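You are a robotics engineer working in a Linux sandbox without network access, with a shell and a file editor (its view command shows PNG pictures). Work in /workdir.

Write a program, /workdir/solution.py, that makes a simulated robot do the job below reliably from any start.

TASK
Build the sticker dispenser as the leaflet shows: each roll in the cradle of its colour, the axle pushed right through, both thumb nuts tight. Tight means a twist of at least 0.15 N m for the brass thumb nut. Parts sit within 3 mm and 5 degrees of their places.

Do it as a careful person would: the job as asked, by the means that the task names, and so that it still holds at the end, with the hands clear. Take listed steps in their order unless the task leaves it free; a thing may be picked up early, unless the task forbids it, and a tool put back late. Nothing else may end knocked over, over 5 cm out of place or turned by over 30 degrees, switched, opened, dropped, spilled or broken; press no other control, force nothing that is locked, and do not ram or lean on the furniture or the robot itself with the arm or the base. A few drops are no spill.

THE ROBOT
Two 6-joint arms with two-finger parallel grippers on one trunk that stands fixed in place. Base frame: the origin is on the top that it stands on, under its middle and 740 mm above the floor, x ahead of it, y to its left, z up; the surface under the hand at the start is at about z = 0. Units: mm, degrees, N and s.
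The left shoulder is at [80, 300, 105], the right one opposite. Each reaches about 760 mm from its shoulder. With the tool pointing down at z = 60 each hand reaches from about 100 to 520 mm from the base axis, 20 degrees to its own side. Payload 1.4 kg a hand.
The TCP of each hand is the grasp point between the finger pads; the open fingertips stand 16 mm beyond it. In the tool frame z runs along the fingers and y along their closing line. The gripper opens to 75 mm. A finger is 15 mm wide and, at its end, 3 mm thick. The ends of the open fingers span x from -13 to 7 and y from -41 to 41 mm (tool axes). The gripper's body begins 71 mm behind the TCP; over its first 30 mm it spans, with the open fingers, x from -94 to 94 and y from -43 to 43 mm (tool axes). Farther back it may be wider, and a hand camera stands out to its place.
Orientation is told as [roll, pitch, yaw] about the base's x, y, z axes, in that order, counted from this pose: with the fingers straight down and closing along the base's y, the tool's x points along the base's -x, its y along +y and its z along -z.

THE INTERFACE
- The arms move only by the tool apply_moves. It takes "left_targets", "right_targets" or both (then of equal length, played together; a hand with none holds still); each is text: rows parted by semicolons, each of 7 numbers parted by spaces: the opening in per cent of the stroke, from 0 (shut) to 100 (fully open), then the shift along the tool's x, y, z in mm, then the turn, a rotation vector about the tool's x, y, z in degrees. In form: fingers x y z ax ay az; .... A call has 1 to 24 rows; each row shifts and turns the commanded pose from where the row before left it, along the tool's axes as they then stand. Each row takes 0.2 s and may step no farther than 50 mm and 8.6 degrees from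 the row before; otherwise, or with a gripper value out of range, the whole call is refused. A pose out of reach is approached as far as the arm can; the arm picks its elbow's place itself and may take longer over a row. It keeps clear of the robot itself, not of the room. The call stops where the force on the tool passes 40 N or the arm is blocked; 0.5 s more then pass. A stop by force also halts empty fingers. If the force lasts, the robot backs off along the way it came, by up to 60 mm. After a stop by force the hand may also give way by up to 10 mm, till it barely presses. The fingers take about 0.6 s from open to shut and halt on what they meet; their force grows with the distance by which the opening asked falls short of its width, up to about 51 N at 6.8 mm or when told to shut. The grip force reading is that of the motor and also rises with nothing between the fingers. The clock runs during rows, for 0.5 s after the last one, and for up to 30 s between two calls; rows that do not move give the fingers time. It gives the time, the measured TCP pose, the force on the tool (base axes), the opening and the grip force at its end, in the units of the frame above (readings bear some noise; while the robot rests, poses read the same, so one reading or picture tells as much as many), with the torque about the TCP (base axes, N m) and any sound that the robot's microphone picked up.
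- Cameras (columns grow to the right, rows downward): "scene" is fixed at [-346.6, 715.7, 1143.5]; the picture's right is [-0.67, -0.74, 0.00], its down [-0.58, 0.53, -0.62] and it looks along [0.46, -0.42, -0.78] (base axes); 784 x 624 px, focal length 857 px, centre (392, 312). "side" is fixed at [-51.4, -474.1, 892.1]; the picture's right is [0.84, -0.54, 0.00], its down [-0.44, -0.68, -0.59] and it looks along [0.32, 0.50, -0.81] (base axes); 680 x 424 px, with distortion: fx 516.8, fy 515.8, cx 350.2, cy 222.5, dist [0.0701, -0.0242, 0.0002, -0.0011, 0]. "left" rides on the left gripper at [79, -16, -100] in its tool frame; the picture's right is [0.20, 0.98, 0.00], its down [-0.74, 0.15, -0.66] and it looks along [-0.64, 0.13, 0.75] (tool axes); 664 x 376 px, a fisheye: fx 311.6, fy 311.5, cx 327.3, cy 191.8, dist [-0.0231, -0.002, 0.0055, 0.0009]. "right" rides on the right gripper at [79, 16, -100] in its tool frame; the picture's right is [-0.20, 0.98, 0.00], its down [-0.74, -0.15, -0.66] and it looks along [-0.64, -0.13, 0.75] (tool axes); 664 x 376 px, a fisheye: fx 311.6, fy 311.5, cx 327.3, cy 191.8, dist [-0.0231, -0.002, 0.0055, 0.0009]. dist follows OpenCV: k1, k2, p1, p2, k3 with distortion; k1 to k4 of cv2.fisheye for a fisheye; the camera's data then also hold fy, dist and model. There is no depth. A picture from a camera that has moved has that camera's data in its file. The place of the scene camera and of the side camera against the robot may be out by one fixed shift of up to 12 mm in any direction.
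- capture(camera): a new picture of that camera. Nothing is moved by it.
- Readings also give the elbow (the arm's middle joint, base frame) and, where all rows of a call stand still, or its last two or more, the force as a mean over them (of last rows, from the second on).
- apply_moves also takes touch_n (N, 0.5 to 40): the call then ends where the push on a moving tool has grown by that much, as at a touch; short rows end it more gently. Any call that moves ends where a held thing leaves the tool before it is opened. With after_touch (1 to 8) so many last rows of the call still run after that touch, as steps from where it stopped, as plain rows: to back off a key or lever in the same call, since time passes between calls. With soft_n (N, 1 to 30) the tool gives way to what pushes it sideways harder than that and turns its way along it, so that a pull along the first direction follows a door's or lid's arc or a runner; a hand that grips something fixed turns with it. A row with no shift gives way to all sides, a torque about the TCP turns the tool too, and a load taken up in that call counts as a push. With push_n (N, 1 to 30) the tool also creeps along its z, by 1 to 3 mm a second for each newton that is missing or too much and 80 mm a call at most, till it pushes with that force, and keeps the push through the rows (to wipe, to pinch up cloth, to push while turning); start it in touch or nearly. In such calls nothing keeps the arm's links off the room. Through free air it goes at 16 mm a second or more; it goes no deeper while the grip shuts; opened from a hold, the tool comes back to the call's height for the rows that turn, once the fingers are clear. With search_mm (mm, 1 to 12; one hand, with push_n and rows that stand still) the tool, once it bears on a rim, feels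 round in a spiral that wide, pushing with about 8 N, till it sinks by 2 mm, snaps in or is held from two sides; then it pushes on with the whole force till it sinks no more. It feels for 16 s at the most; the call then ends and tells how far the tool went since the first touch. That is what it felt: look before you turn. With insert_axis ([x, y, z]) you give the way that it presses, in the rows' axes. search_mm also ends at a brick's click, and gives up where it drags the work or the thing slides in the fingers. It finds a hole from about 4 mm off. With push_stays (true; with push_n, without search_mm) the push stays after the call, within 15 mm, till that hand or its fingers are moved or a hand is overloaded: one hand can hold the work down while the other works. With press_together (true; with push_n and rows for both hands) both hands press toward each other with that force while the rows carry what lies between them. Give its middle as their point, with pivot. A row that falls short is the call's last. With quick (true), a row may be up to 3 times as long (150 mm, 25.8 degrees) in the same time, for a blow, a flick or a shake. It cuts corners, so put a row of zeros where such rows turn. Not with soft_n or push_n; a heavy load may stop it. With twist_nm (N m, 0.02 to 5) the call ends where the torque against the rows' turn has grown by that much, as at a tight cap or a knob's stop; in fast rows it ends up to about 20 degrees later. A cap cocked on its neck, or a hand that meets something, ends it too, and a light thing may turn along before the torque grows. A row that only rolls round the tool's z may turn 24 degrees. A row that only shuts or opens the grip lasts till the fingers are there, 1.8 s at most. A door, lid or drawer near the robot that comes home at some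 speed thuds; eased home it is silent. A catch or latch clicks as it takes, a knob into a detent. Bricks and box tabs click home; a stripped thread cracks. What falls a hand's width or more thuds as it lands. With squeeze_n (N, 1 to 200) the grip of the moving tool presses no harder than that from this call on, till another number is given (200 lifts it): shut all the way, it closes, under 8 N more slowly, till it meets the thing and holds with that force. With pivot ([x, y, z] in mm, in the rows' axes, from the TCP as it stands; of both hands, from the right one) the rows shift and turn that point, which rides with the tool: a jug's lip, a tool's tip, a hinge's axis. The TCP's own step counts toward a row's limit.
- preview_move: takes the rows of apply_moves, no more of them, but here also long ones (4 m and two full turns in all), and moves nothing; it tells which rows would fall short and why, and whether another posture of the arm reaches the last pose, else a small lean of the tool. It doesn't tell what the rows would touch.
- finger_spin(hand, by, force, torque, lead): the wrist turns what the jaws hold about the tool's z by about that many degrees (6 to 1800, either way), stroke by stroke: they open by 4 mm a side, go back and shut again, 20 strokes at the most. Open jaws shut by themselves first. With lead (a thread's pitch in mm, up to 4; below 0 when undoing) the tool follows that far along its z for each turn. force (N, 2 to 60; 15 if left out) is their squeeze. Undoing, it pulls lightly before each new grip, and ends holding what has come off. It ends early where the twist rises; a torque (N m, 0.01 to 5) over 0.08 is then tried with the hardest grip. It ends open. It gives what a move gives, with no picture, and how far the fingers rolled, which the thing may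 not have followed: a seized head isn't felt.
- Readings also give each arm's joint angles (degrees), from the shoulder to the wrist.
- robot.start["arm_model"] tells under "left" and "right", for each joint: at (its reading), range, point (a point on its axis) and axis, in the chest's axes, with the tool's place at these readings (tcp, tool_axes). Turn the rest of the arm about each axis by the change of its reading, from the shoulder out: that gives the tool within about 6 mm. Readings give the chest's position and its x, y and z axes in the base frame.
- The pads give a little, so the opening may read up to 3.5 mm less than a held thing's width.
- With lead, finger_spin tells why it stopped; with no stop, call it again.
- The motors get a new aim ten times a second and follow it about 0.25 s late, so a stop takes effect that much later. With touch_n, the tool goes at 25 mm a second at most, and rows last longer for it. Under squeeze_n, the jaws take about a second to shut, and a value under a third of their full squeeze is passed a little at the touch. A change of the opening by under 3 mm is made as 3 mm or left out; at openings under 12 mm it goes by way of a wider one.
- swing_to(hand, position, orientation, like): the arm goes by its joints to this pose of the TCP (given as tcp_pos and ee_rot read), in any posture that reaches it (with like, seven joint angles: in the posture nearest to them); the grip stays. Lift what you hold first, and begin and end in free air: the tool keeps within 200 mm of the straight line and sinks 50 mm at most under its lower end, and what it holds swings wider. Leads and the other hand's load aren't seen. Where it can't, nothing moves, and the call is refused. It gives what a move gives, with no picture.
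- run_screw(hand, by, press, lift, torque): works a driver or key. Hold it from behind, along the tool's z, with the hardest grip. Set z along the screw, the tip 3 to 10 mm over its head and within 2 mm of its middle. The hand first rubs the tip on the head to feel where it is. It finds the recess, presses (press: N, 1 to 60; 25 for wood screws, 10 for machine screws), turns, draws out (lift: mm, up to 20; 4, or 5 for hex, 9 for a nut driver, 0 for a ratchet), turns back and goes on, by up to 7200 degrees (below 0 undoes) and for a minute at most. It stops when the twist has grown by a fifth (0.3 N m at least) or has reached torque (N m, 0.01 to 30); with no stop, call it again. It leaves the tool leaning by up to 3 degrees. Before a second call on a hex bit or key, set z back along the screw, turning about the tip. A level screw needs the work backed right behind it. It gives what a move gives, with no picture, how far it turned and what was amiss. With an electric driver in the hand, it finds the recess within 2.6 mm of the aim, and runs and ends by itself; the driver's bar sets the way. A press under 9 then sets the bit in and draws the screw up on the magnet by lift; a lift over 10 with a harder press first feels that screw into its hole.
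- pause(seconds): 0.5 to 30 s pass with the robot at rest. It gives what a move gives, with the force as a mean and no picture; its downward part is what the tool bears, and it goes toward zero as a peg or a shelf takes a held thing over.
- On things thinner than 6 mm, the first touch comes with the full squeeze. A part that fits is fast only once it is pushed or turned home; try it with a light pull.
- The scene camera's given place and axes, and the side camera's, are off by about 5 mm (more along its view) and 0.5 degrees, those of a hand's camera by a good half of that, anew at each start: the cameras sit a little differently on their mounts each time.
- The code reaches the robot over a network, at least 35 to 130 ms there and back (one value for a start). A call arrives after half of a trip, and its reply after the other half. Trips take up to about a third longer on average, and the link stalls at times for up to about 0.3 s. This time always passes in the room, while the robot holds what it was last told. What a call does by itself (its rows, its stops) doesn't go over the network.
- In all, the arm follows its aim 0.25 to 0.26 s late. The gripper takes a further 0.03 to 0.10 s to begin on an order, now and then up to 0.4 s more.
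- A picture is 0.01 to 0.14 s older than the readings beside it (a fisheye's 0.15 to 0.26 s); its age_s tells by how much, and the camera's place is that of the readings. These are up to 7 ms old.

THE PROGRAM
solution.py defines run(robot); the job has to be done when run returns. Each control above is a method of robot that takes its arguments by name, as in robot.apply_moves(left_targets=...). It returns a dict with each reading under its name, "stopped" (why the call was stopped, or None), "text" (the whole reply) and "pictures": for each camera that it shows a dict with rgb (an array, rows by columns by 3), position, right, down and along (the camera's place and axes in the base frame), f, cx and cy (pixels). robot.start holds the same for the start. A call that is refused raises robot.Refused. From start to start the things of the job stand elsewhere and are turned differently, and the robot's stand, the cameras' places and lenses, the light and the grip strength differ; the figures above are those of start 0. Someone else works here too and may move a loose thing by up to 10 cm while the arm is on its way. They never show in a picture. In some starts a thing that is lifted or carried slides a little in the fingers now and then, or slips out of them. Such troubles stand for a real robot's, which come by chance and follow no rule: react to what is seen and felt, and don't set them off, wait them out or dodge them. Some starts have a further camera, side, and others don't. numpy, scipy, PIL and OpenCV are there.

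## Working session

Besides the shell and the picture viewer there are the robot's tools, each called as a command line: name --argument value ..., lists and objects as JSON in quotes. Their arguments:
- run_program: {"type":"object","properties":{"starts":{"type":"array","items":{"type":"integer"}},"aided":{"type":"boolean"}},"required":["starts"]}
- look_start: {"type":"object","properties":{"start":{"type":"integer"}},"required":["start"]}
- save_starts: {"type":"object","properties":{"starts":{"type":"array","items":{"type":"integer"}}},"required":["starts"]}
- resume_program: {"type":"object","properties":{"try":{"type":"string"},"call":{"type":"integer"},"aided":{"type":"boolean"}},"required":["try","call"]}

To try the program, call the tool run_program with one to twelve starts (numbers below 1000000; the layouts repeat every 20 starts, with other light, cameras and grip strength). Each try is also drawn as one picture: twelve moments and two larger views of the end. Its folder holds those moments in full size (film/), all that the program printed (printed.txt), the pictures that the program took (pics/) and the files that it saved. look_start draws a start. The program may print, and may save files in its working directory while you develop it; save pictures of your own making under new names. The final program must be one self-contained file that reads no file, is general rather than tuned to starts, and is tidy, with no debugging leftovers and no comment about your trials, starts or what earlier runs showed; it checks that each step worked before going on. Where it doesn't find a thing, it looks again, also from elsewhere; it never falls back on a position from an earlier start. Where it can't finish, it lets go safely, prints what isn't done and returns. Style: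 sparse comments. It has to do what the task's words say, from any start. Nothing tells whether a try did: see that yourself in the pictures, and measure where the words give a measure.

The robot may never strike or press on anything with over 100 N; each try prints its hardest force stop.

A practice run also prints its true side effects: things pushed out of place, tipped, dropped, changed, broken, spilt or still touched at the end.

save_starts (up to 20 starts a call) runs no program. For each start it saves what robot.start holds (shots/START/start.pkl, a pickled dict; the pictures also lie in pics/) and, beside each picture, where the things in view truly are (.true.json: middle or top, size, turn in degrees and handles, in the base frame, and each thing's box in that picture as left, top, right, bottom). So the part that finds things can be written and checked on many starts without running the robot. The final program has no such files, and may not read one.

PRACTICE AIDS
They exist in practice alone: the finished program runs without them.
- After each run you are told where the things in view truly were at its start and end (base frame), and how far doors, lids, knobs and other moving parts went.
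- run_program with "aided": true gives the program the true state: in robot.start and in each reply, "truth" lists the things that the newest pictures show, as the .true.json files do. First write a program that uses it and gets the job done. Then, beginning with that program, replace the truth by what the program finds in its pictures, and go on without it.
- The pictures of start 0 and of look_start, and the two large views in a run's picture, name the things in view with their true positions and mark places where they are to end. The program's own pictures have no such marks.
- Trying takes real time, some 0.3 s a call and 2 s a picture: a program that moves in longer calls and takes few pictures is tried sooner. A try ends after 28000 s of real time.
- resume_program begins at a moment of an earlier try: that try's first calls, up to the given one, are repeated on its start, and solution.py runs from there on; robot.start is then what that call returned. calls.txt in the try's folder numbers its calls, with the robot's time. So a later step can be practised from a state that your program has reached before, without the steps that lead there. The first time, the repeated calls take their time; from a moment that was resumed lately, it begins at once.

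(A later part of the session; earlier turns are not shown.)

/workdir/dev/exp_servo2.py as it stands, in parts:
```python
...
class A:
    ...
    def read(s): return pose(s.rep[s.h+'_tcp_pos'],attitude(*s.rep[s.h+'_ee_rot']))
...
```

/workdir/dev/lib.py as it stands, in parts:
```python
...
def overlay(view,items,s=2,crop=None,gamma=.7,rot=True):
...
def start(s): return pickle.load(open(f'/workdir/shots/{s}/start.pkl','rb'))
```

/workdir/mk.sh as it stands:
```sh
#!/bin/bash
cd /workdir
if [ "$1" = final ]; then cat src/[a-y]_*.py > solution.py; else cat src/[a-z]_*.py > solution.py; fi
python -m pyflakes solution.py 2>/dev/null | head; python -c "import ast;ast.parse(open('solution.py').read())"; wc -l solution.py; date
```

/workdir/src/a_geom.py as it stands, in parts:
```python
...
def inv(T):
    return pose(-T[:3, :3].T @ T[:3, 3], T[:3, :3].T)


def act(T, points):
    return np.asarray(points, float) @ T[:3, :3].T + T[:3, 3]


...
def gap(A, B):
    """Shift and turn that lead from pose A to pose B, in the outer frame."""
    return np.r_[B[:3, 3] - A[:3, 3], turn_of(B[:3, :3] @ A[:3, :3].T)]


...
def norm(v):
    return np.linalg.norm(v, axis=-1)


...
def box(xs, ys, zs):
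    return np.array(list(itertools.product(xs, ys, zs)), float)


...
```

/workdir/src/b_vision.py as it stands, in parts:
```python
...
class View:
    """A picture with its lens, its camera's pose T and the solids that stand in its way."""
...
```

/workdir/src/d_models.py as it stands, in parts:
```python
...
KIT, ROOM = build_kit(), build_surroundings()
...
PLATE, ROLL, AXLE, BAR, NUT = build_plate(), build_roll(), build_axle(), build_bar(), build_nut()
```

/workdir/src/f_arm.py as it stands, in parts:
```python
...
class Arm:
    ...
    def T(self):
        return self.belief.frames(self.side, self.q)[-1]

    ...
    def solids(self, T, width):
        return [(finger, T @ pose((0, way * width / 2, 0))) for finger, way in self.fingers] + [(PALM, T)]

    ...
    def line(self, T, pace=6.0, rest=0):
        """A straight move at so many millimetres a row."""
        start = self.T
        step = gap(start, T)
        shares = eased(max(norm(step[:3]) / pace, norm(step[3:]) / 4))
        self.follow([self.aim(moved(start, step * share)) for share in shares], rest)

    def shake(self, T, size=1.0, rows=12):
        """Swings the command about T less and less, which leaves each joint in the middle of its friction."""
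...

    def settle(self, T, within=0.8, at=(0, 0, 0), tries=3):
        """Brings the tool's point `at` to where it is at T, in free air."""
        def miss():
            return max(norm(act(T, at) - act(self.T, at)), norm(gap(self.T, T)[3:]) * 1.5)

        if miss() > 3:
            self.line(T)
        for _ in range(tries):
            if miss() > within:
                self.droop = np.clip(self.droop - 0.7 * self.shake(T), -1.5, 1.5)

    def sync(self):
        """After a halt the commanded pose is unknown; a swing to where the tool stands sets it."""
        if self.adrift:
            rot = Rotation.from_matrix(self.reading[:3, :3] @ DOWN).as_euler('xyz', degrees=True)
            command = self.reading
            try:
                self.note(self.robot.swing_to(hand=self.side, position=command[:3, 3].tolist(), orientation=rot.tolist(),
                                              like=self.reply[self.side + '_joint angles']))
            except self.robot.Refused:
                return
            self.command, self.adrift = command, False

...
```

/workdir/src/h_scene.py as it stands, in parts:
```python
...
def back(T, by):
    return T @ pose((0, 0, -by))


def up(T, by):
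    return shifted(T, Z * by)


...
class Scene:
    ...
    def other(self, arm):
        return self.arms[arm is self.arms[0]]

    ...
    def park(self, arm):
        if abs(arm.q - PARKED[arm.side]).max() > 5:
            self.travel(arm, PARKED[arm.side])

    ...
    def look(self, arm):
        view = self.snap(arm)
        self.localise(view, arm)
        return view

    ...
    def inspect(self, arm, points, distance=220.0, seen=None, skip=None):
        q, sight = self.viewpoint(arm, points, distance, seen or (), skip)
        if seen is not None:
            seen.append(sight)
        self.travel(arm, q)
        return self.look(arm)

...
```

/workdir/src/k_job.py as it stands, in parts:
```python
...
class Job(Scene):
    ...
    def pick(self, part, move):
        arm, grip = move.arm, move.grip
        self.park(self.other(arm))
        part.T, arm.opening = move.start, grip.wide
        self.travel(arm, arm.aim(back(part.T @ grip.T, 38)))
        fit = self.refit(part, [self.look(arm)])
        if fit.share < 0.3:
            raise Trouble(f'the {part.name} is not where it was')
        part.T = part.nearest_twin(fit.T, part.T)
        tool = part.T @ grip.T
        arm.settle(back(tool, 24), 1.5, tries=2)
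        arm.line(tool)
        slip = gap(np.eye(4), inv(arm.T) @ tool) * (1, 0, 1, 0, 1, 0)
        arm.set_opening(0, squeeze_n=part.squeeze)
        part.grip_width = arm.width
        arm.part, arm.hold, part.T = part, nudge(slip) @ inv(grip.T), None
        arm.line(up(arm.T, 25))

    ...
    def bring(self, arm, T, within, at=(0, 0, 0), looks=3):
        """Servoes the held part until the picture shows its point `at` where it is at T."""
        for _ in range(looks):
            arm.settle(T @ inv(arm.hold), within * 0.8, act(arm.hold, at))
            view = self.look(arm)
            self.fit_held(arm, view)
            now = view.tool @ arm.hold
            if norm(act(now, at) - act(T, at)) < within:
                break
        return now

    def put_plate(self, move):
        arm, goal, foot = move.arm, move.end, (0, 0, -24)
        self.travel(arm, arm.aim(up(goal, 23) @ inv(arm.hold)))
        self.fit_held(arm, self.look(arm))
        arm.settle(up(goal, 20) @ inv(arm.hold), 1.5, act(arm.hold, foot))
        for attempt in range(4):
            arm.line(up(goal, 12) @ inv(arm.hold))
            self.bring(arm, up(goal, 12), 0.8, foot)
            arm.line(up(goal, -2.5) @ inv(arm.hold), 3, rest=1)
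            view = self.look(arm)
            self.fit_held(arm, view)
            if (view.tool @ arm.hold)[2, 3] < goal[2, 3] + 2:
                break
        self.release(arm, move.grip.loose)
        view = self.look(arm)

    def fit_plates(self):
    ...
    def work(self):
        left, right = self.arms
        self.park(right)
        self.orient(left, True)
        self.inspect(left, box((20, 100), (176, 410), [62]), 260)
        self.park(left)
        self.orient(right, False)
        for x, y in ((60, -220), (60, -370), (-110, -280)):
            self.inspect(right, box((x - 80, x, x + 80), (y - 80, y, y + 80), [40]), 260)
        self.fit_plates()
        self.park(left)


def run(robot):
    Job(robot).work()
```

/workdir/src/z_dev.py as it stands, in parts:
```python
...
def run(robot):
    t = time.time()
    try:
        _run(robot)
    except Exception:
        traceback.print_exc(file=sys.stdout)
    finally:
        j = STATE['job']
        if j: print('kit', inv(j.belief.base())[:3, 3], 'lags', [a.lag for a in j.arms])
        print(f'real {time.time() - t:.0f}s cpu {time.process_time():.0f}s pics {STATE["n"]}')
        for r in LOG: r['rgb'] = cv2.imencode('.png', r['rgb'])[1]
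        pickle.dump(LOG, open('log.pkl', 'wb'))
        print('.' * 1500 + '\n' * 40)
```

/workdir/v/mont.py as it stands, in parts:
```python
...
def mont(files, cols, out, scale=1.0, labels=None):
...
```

View /workdir/runs/008_start16/film.png

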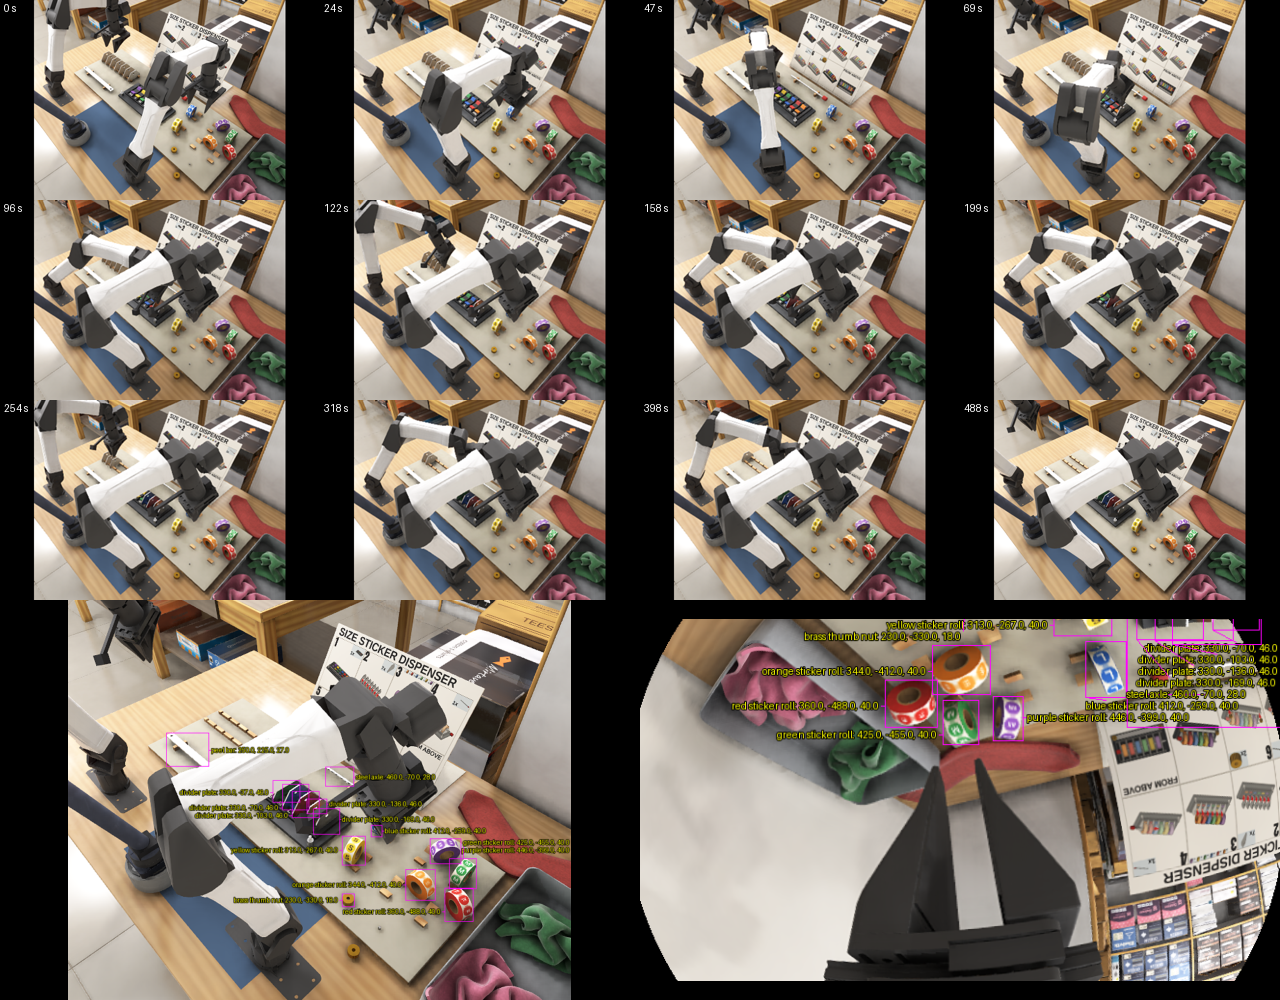

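```bash
cd /workdir && cat >> dev/lib.py <<'EOF'
SHAPES=dict(Plate=PLATE,Roll=ROLL,Axle=AXLE,Bar=BAR,Nut=NUT)
def load(run):
    f=glob.glob(f'/workdir/runs/{run}*/**/log.pkl',recursive=True)[0]
    return {r['n']:r for r in pickle.load(open(f,'rb'))}
class _R: pass
def fakejob(s=1):
    r=_R(); r.start=start(s); r.Refused=RuntimeError
    return Job(r)
_J={}
def view_of(r,parts=True):
    if not _J: _J['j']=fakejob()
    j=_J['j']; arm=j.arms[r['side']=='right']
    v=View({**r['lens'],'rgb':cv2.imdecode(r['rgb'],1)})
    v.T=r['T']; v.tool=r['tool']; v.balance=r['balance']; v.located=True; v.n=r['n']
    v.blockers=[(KIT,np.eye(4),-0.3),(ROOM,np.eye(4),0.)]+[(s,T,1.2) for s,T in arm.solids(v.tool,r['width'])]
    v.blockers+=[(s,T,3.) for s,T in j.other(arm).solids(*r['partner'])]
    v.items={n:(copy.copy(SHAPES[k]),T) for n,k,T in r['items']}
    if parts: v.blockers+=[(s,T,0.7) for s,T in v.items.values()]
    return v
def show(r,s=2,crop=None,kit=True,marks=True):
    v=view_of(r)
    items=[(KIT,np.eye(4))] if kit else []
    fits={n:(v.items[n][0] if n in v.items else SHAPES[k],T) for n,k,T in r['fits']}
    items+=list({**v.items,**fits}.values())
    im=overlay(v,items if marks else [],s,crop)
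    cv2.putText(im,f"{r['n']} {r['side']}",(5,20),0,.7,(0,255,255),2)
    return im
EOF
cat > dev/show.py <<'EOF'
# usage: show.py run n1,n2,.. [scale] [cols] [nomarks]
exec(open('/workdir/dev/lib.py').read())
L=load(sys.argv[1]); s=float(sys.argv[3]) if len(sys.argv)>3 else 1.2
cols=int(sys.argv[4]) if len(sys.argv)>4 else 2
mont([show(L[int(n)],s,marks=len(sys.argv)<6) for n in sys.argv[2].split(',')],cols,'/workdir/v/m.png',1)
EOF
cat v/mont.py; python dev/show.py 008_start16 3,4,5,6 1.2 2 n; ls runs/008_start16 runs/008_start16/* | head -30
```

```text
import sys, cv2, numpy as np
def mont(files, cols, out, scale=1.0, labels=None):
    ims=[cv2.imread(f) if isinstance(f,str) else f for f in files]
    ims=[i for i in ims if i is not None]
    ims=[cv2.resize(i,None,fx=scale,fy=scale,interpolation=cv2.INTER_AREA if scale<1 else cv2.INTER_CUBIC) for i in ims]
    h=max(i.shape[0] for i in ims); w=max(i.shape[1] for i in ims)
    rows=(len(ims)+cols-1)//cols
    M=np.zeros((h*rows,w*cols,3),np.uint8)
    for k,i in enumerate(ims):
        M[k//cols*h:k//cols*h+i.shape[0],k%cols*w:k%cols*w+i.shape[1]]=i
        if labels: cv2.putText(M,str(labels[k]),(k%cols*w+4,k//cols*h+16),0,0.55,(0,255,255),2)
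    cv2.imwrite(out,M)
if __name__=='__main__':
    import os
    mont(sys.argv[4:],int(sys.argv[2]),sys.argv[1],float(sys.argv[3]),[os.path.basename(f)[:-4] for f in sys.argv[4:]])
runs/008_start16/calls.txt
runs/008_start16/film.png
runs/008_start16/log.pkl
runs/008_start16/printed.txt
runs/008_start16/solution.py

runs/008_start16:
calls.txt
film
film.png
log.pkl
pics
printed.txt
solution.py

runs/008_start16/film:
00_0s.png
01_24s.png
02_47s.png
03_69s.png
04_96s.png
05_122s.png
06_158s.png
07_199s.png
08_254s.png
09_318s.png
10_398s.png
11_488s.png

runs/008_start16/pics:
```

View /workdir/v/m.png

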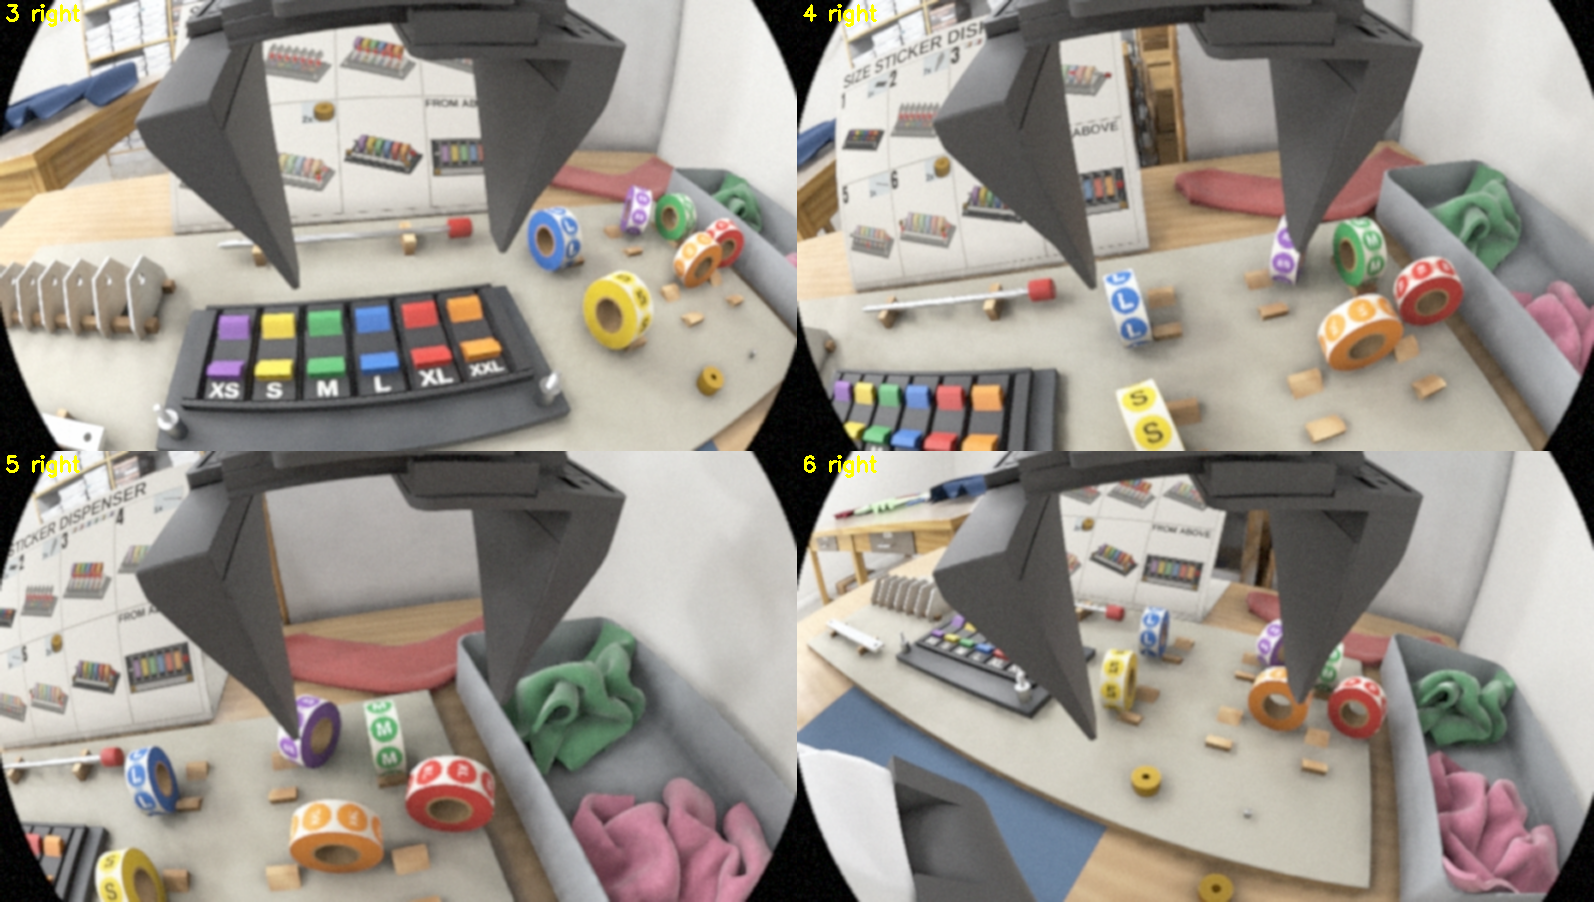

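```bash
cd /workdir && python - <<'EOF'
import re
p='src/f_arm.py'; s=open(p).read()
old=s[s.index("    def settle("):s.index("    def sync(")]
new='''    def miss(self, T, within, points):
        """How far the tool's points are from where they are at T, in units of the tolerance."""
        return max((abs(act(T, points) - act(self.T, points)) / within).max(), norm(gap(self.T, T)[3:]) / 1.2)

    def settle(self, T, within, points=(0, 0, 0), tries=3):
        """Brings the tool to T in free air."""
        if self.miss(T, np.maximum(within, 3), points) > 1:
            self.line(T)
        for _ in range(tries):
            if self.miss(T, within, points) > 1:
                self.droop = np.clip(self.droop - 0.5 * self.shake(T), -1.5, 1.5)

'''
s=s.replace(old,new); open(p,'w').write(s)
p='src/k_job.py'; s=open(p).read()
s=s.replace("arm.settle(back(tool, 24), 1.5, tries=2)","arm.line(back(tool, 24))\n        arm.settle(back(tool, 24), 2.5, tries=1)")
s=s.replace("arm.settle(T @ inv(arm.hold), within * 0.8, act(arm.hold, at))","arm.settle(T @ inv(arm.hold), np.multiply(within, 0.8), act(arm.hold, at))")
s=s.replace("if norm(act(now, at) - act(T, at)) < within:","if (abs(act(now, at) - act(T, at)) < within).all():")
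s=s.replace("        arm.settle(up(goal, 20) @ inv(arm.hold), 1.5, act(arm.hold, foot))\n","")
s=s.replace("self.bring(arm, up(goal, 12), 0.8, foot)","self.bring(arm, up(goal, 13), (1.6, 0.8, 2.5), foot)").replace("arm.line(up(goal, 12) @","arm.line(up(goal, 13) @").replace("up(goal, 23)","up(goal, 25)")
s=s.replace("arm.line(up(goal, -2.5) @","arm.line(up(goal, -4) @")
s=s.replace("for x, y in ((60, -220), (60, -370), (-110, -280)):","for x, y in ((60, -220), (60, -370), (-110, -280), (-200, -200)):")
s=s.replace("""        self.fit_plates()
""","""        try:
            self.fit_plates()
        except Trouble as t:
            print('TROUBLE', t)
            for arm in self.arms:
                if arm.part or arm.opening < 70:
                    where = arm.T[:3, 3] * (1, 1, 0) + (0, 0, 15)
                    arm.part = None
                    arm.sync()
                    self.look(arm)
                    arm.line(up(arm.T, 40))
                    arm.opening = 75
                    seen = []
                    for _ in range(3):
                        self.inspect(arm, where + box((-60, 60), (-60, 60), [0]), 260, seen)
                    self.park(arm)
        for x, y in ((60, -220), (60, -370)):
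            self.park(left)
            right.opening = 75
            self.inspect(right, box((x - 80, x, x + 80), (y - 80, y, y + 80), [40]), 260)
""")
open(p,'w').write(s)
p='src/z_dev.py'; s=open(p).read()
s=s.replace("print('.' * 1500 + '\\n' * 40)","print(' ' * 3000)")
open(p,'w').write(s)
EOF
./mk.sh; grep -c "" runs/008_start16/calls.txt; head -5 runs/008_start16/calls.txt | cut -c1-200; grep -n "PLAN\|held" runs/008_start16/printed.txt | cut -c1-150 | head -40
```

```text
1339 solution.py
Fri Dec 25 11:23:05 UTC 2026
264
1 0.8 s swing_to
2 3.4 s apply_moves
3 4.2 s swing_to
4 7.1 s apply_moves
5 7.2 s capture
17:PLAN plate 1 right cost 2.1 final w 3 z [ 0.5   0.   -0.87] [ 0.5   0.   -0.87] 0.0s
29:  held plate 1 0.77/85 at [ 0.03 -0.19 24.92  0.25  0.22  0.36] hold [11.5  -0.04 23.08]
37:  held plate 1 0.82/90 at [ 0.12  0.22 12.16 -0.15  0.32  0.23] hold [11.28 -0.01 23.25]
40:  held plate 1 0.79/46 at [-1.3  -0.04  0.36 -0.02  0.36  0.05] hold [11.33  0.03 23.24]
45:PLAN plate 2 left cost 2.1 final w 3 z [ 0.5   0.   -0.87] [ 0.5   0.   -0.87] 0.0s
58:  held plate 2 0.91/94 at [-0.39  0.29 20.22 -0.39  0.17  0.01] hold [ 7.7  -0.06 20.32]
65:  held plate 2 0.89/91 at [-0.28 -0.65 11.84  0.06 -0.15  0.07] hold [ 7.65  0.04 20.21]
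68:  held plate 2 0.93/48 at [ 0.51 -0.11 -0.4  -0.03 -0.2  -0.03] hold [ 7.6   0.04 20.26]
73:PLAN plate 3 left cost 1.3 final w 3 z [ 0.34  0.   -0.94] [ 0.34  0.   -0.94] 0.0s
85:  held plate 3 0.76/77 at [-1.18 -1.88 25.75 -0.98 -0.81  0.17] hold [ 4.96 -0.42 21.8 ]
95:  held plate 3 0.73/76 at [ 0.09 -1.71 12.36 -0.39  0.59  0.01] hold [ 5.85 -0.55 22.28]
100:  held plate 3 0.68/70 at [-0.61 -0.42  9.34  0.36 -0.01 -0.04] hold [ 5.86 -0.45 22.45]
105:  held plate 3 0.74/76 at [-1.41 -1.17 15.78 -0.12 -0.06  0.06] hold [ 6.03 -0.44 22.59]
108:  held plate 3 0.76/45 at [-1.41 -0.54  3.46 -0.1  -0.13  0.04] hold [ 6.19 -0.42 22.72]
114:  held plate 3 0.77/81 at [-0.17 -1.23 15.83 -0.15 -0.08  0.25] hold [ 7.03 -0.39 23.12]
120:  held plate 3 0.76/80 at [-0.79  0.33 10.57  0.39  0.1  -0.09] hold [ 7.3  -0.38 23.4 ]
125:  held plate 3 0.78/82 at [-1.43 -0.31  7.94  0.25 -0.48 -0.27] hold [ 7.51 -0.36 24.14]
128:  held plate 3 0.80/48 at [-1.82 -0.23  1.22  0.01 -0.44 -0.24] hold [ 7.58 -0.34 24.31]
133:PLAN plate 4 left cost 0.9 final w 3 z [ 0.34  0.   -0.94] [ 0.34  0.   -0.94] 0.0s
145:  held plate 4 0.96/93 at [ 0.45 -0.32 18.73  0.43  0.35  0.33] hold [ 4.04 -0.1  20.82]
151:  held plate 4 0.94/90 at [-0.72  0.39 14.02  0.03 -0.01 -0.  ] hold [ 4.1  -0.09 20.74]
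156:  held plate 4 0.86/81 at [-0.13  0.07 11.5   0.08 -0.05  0.23] hold [ 4.02 -0.03 20.72]
159:  held plate 4 0.93/50 at [-0.11  0.11 -0.19 -0.25 -0.26 -0.  ] hold [ 3.97 -0.03 20.76]
164:PLAN plate 5 left cost 0.4 final w 3 z [ 0.17  0.   -0.98] [ 0.17  0.   -0.98] 0.0s
176:  held plate 5 0.70/65 at [ 1.82 -0.07 17.88  0.02  0.22  0.29] hold [ 2.   -0.36 22.17]
184:  held plate 5 0.63/61 at [-1.19  0.08 11.93 -0.1   0.33  0.14] hold [ 3.25 -0.45 22.74]
189:  held plate 5 0.72/70 at [-0.7  -0.9  11.55  0.06 -0.07  0.12] hold [ 4.08 -0.47 23.38]
194:  held plate 5 0.66/64 at [-0.01 -0.54  9.08  0.14  0.23 -0.2 ] hold [ 4.2  -0.49 23.52]
197:  held plate 5 0.77/50 at [-0.31 -0.3   5.23 -0.35 -0.31 -0.18] hold [ 4.38 -0.49 23.77]
202:  held plate 5 0.70/70 at [-0.26 -0.29 11.16  0.07 -0.53  0.04] hold [ 4.74 -0.43 24.24]
207:  held plate 5 0.71/72 at [-0.67 -0.22  9.62  0.04  0.12 -0.25] hold [ 4.81 -0.44 24.47]
212:  held plate 5 0.77/76 at [ 0.03  0.72 10.81  0.12 -0.07  0.08] hold [ 4.68 -0.34 24.48]
215:  held plate 5 0.87/56 at [ 0.09  0.02  3.87 -0.37 -0.6   0.06] hold [ 4.55 -0.33 24.69]
220:  held plate 5 0.73/72 at [-0.86 -0.25 12.03  0.36  0.04  0.04] hold [ 4.63 -0.27 24.84]
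223:  held plate 5 0.73/72 at [-0.53 -0.06 11.99  0.06 -0.04 -0.01] hold [ 4.65 -0.23 24.99]
226:  held plate 5 0.90/56 at [-0.27 -0.26  3.24 -0.36 -0.58 -0.03] hold [ 4.54 -0.22 25.15]
233:  held plate 5 0.75/74 at [-0.16  0.49 11.64 -0.03 -0.18 -0.13] hold [ 4.73 -0.2  25.38]
236:  held plate 5 0.88/55 at [-0.05 -0.01  2.44 -0.21 -0.5  -0.12] hold [ 4.6  -0.18 25.58]
241:PLAN plate 6 left cost 0.3 final w 3 z [ 0.17  0.   -0.98] [ 0.17  0.   -0.98] 0.0s
251:  held plate 6 0.91/87 at [ 0.67  0.58 20.22  0.07  0.25  0.01] hold [ 3.95 -0.08 20.71]
```

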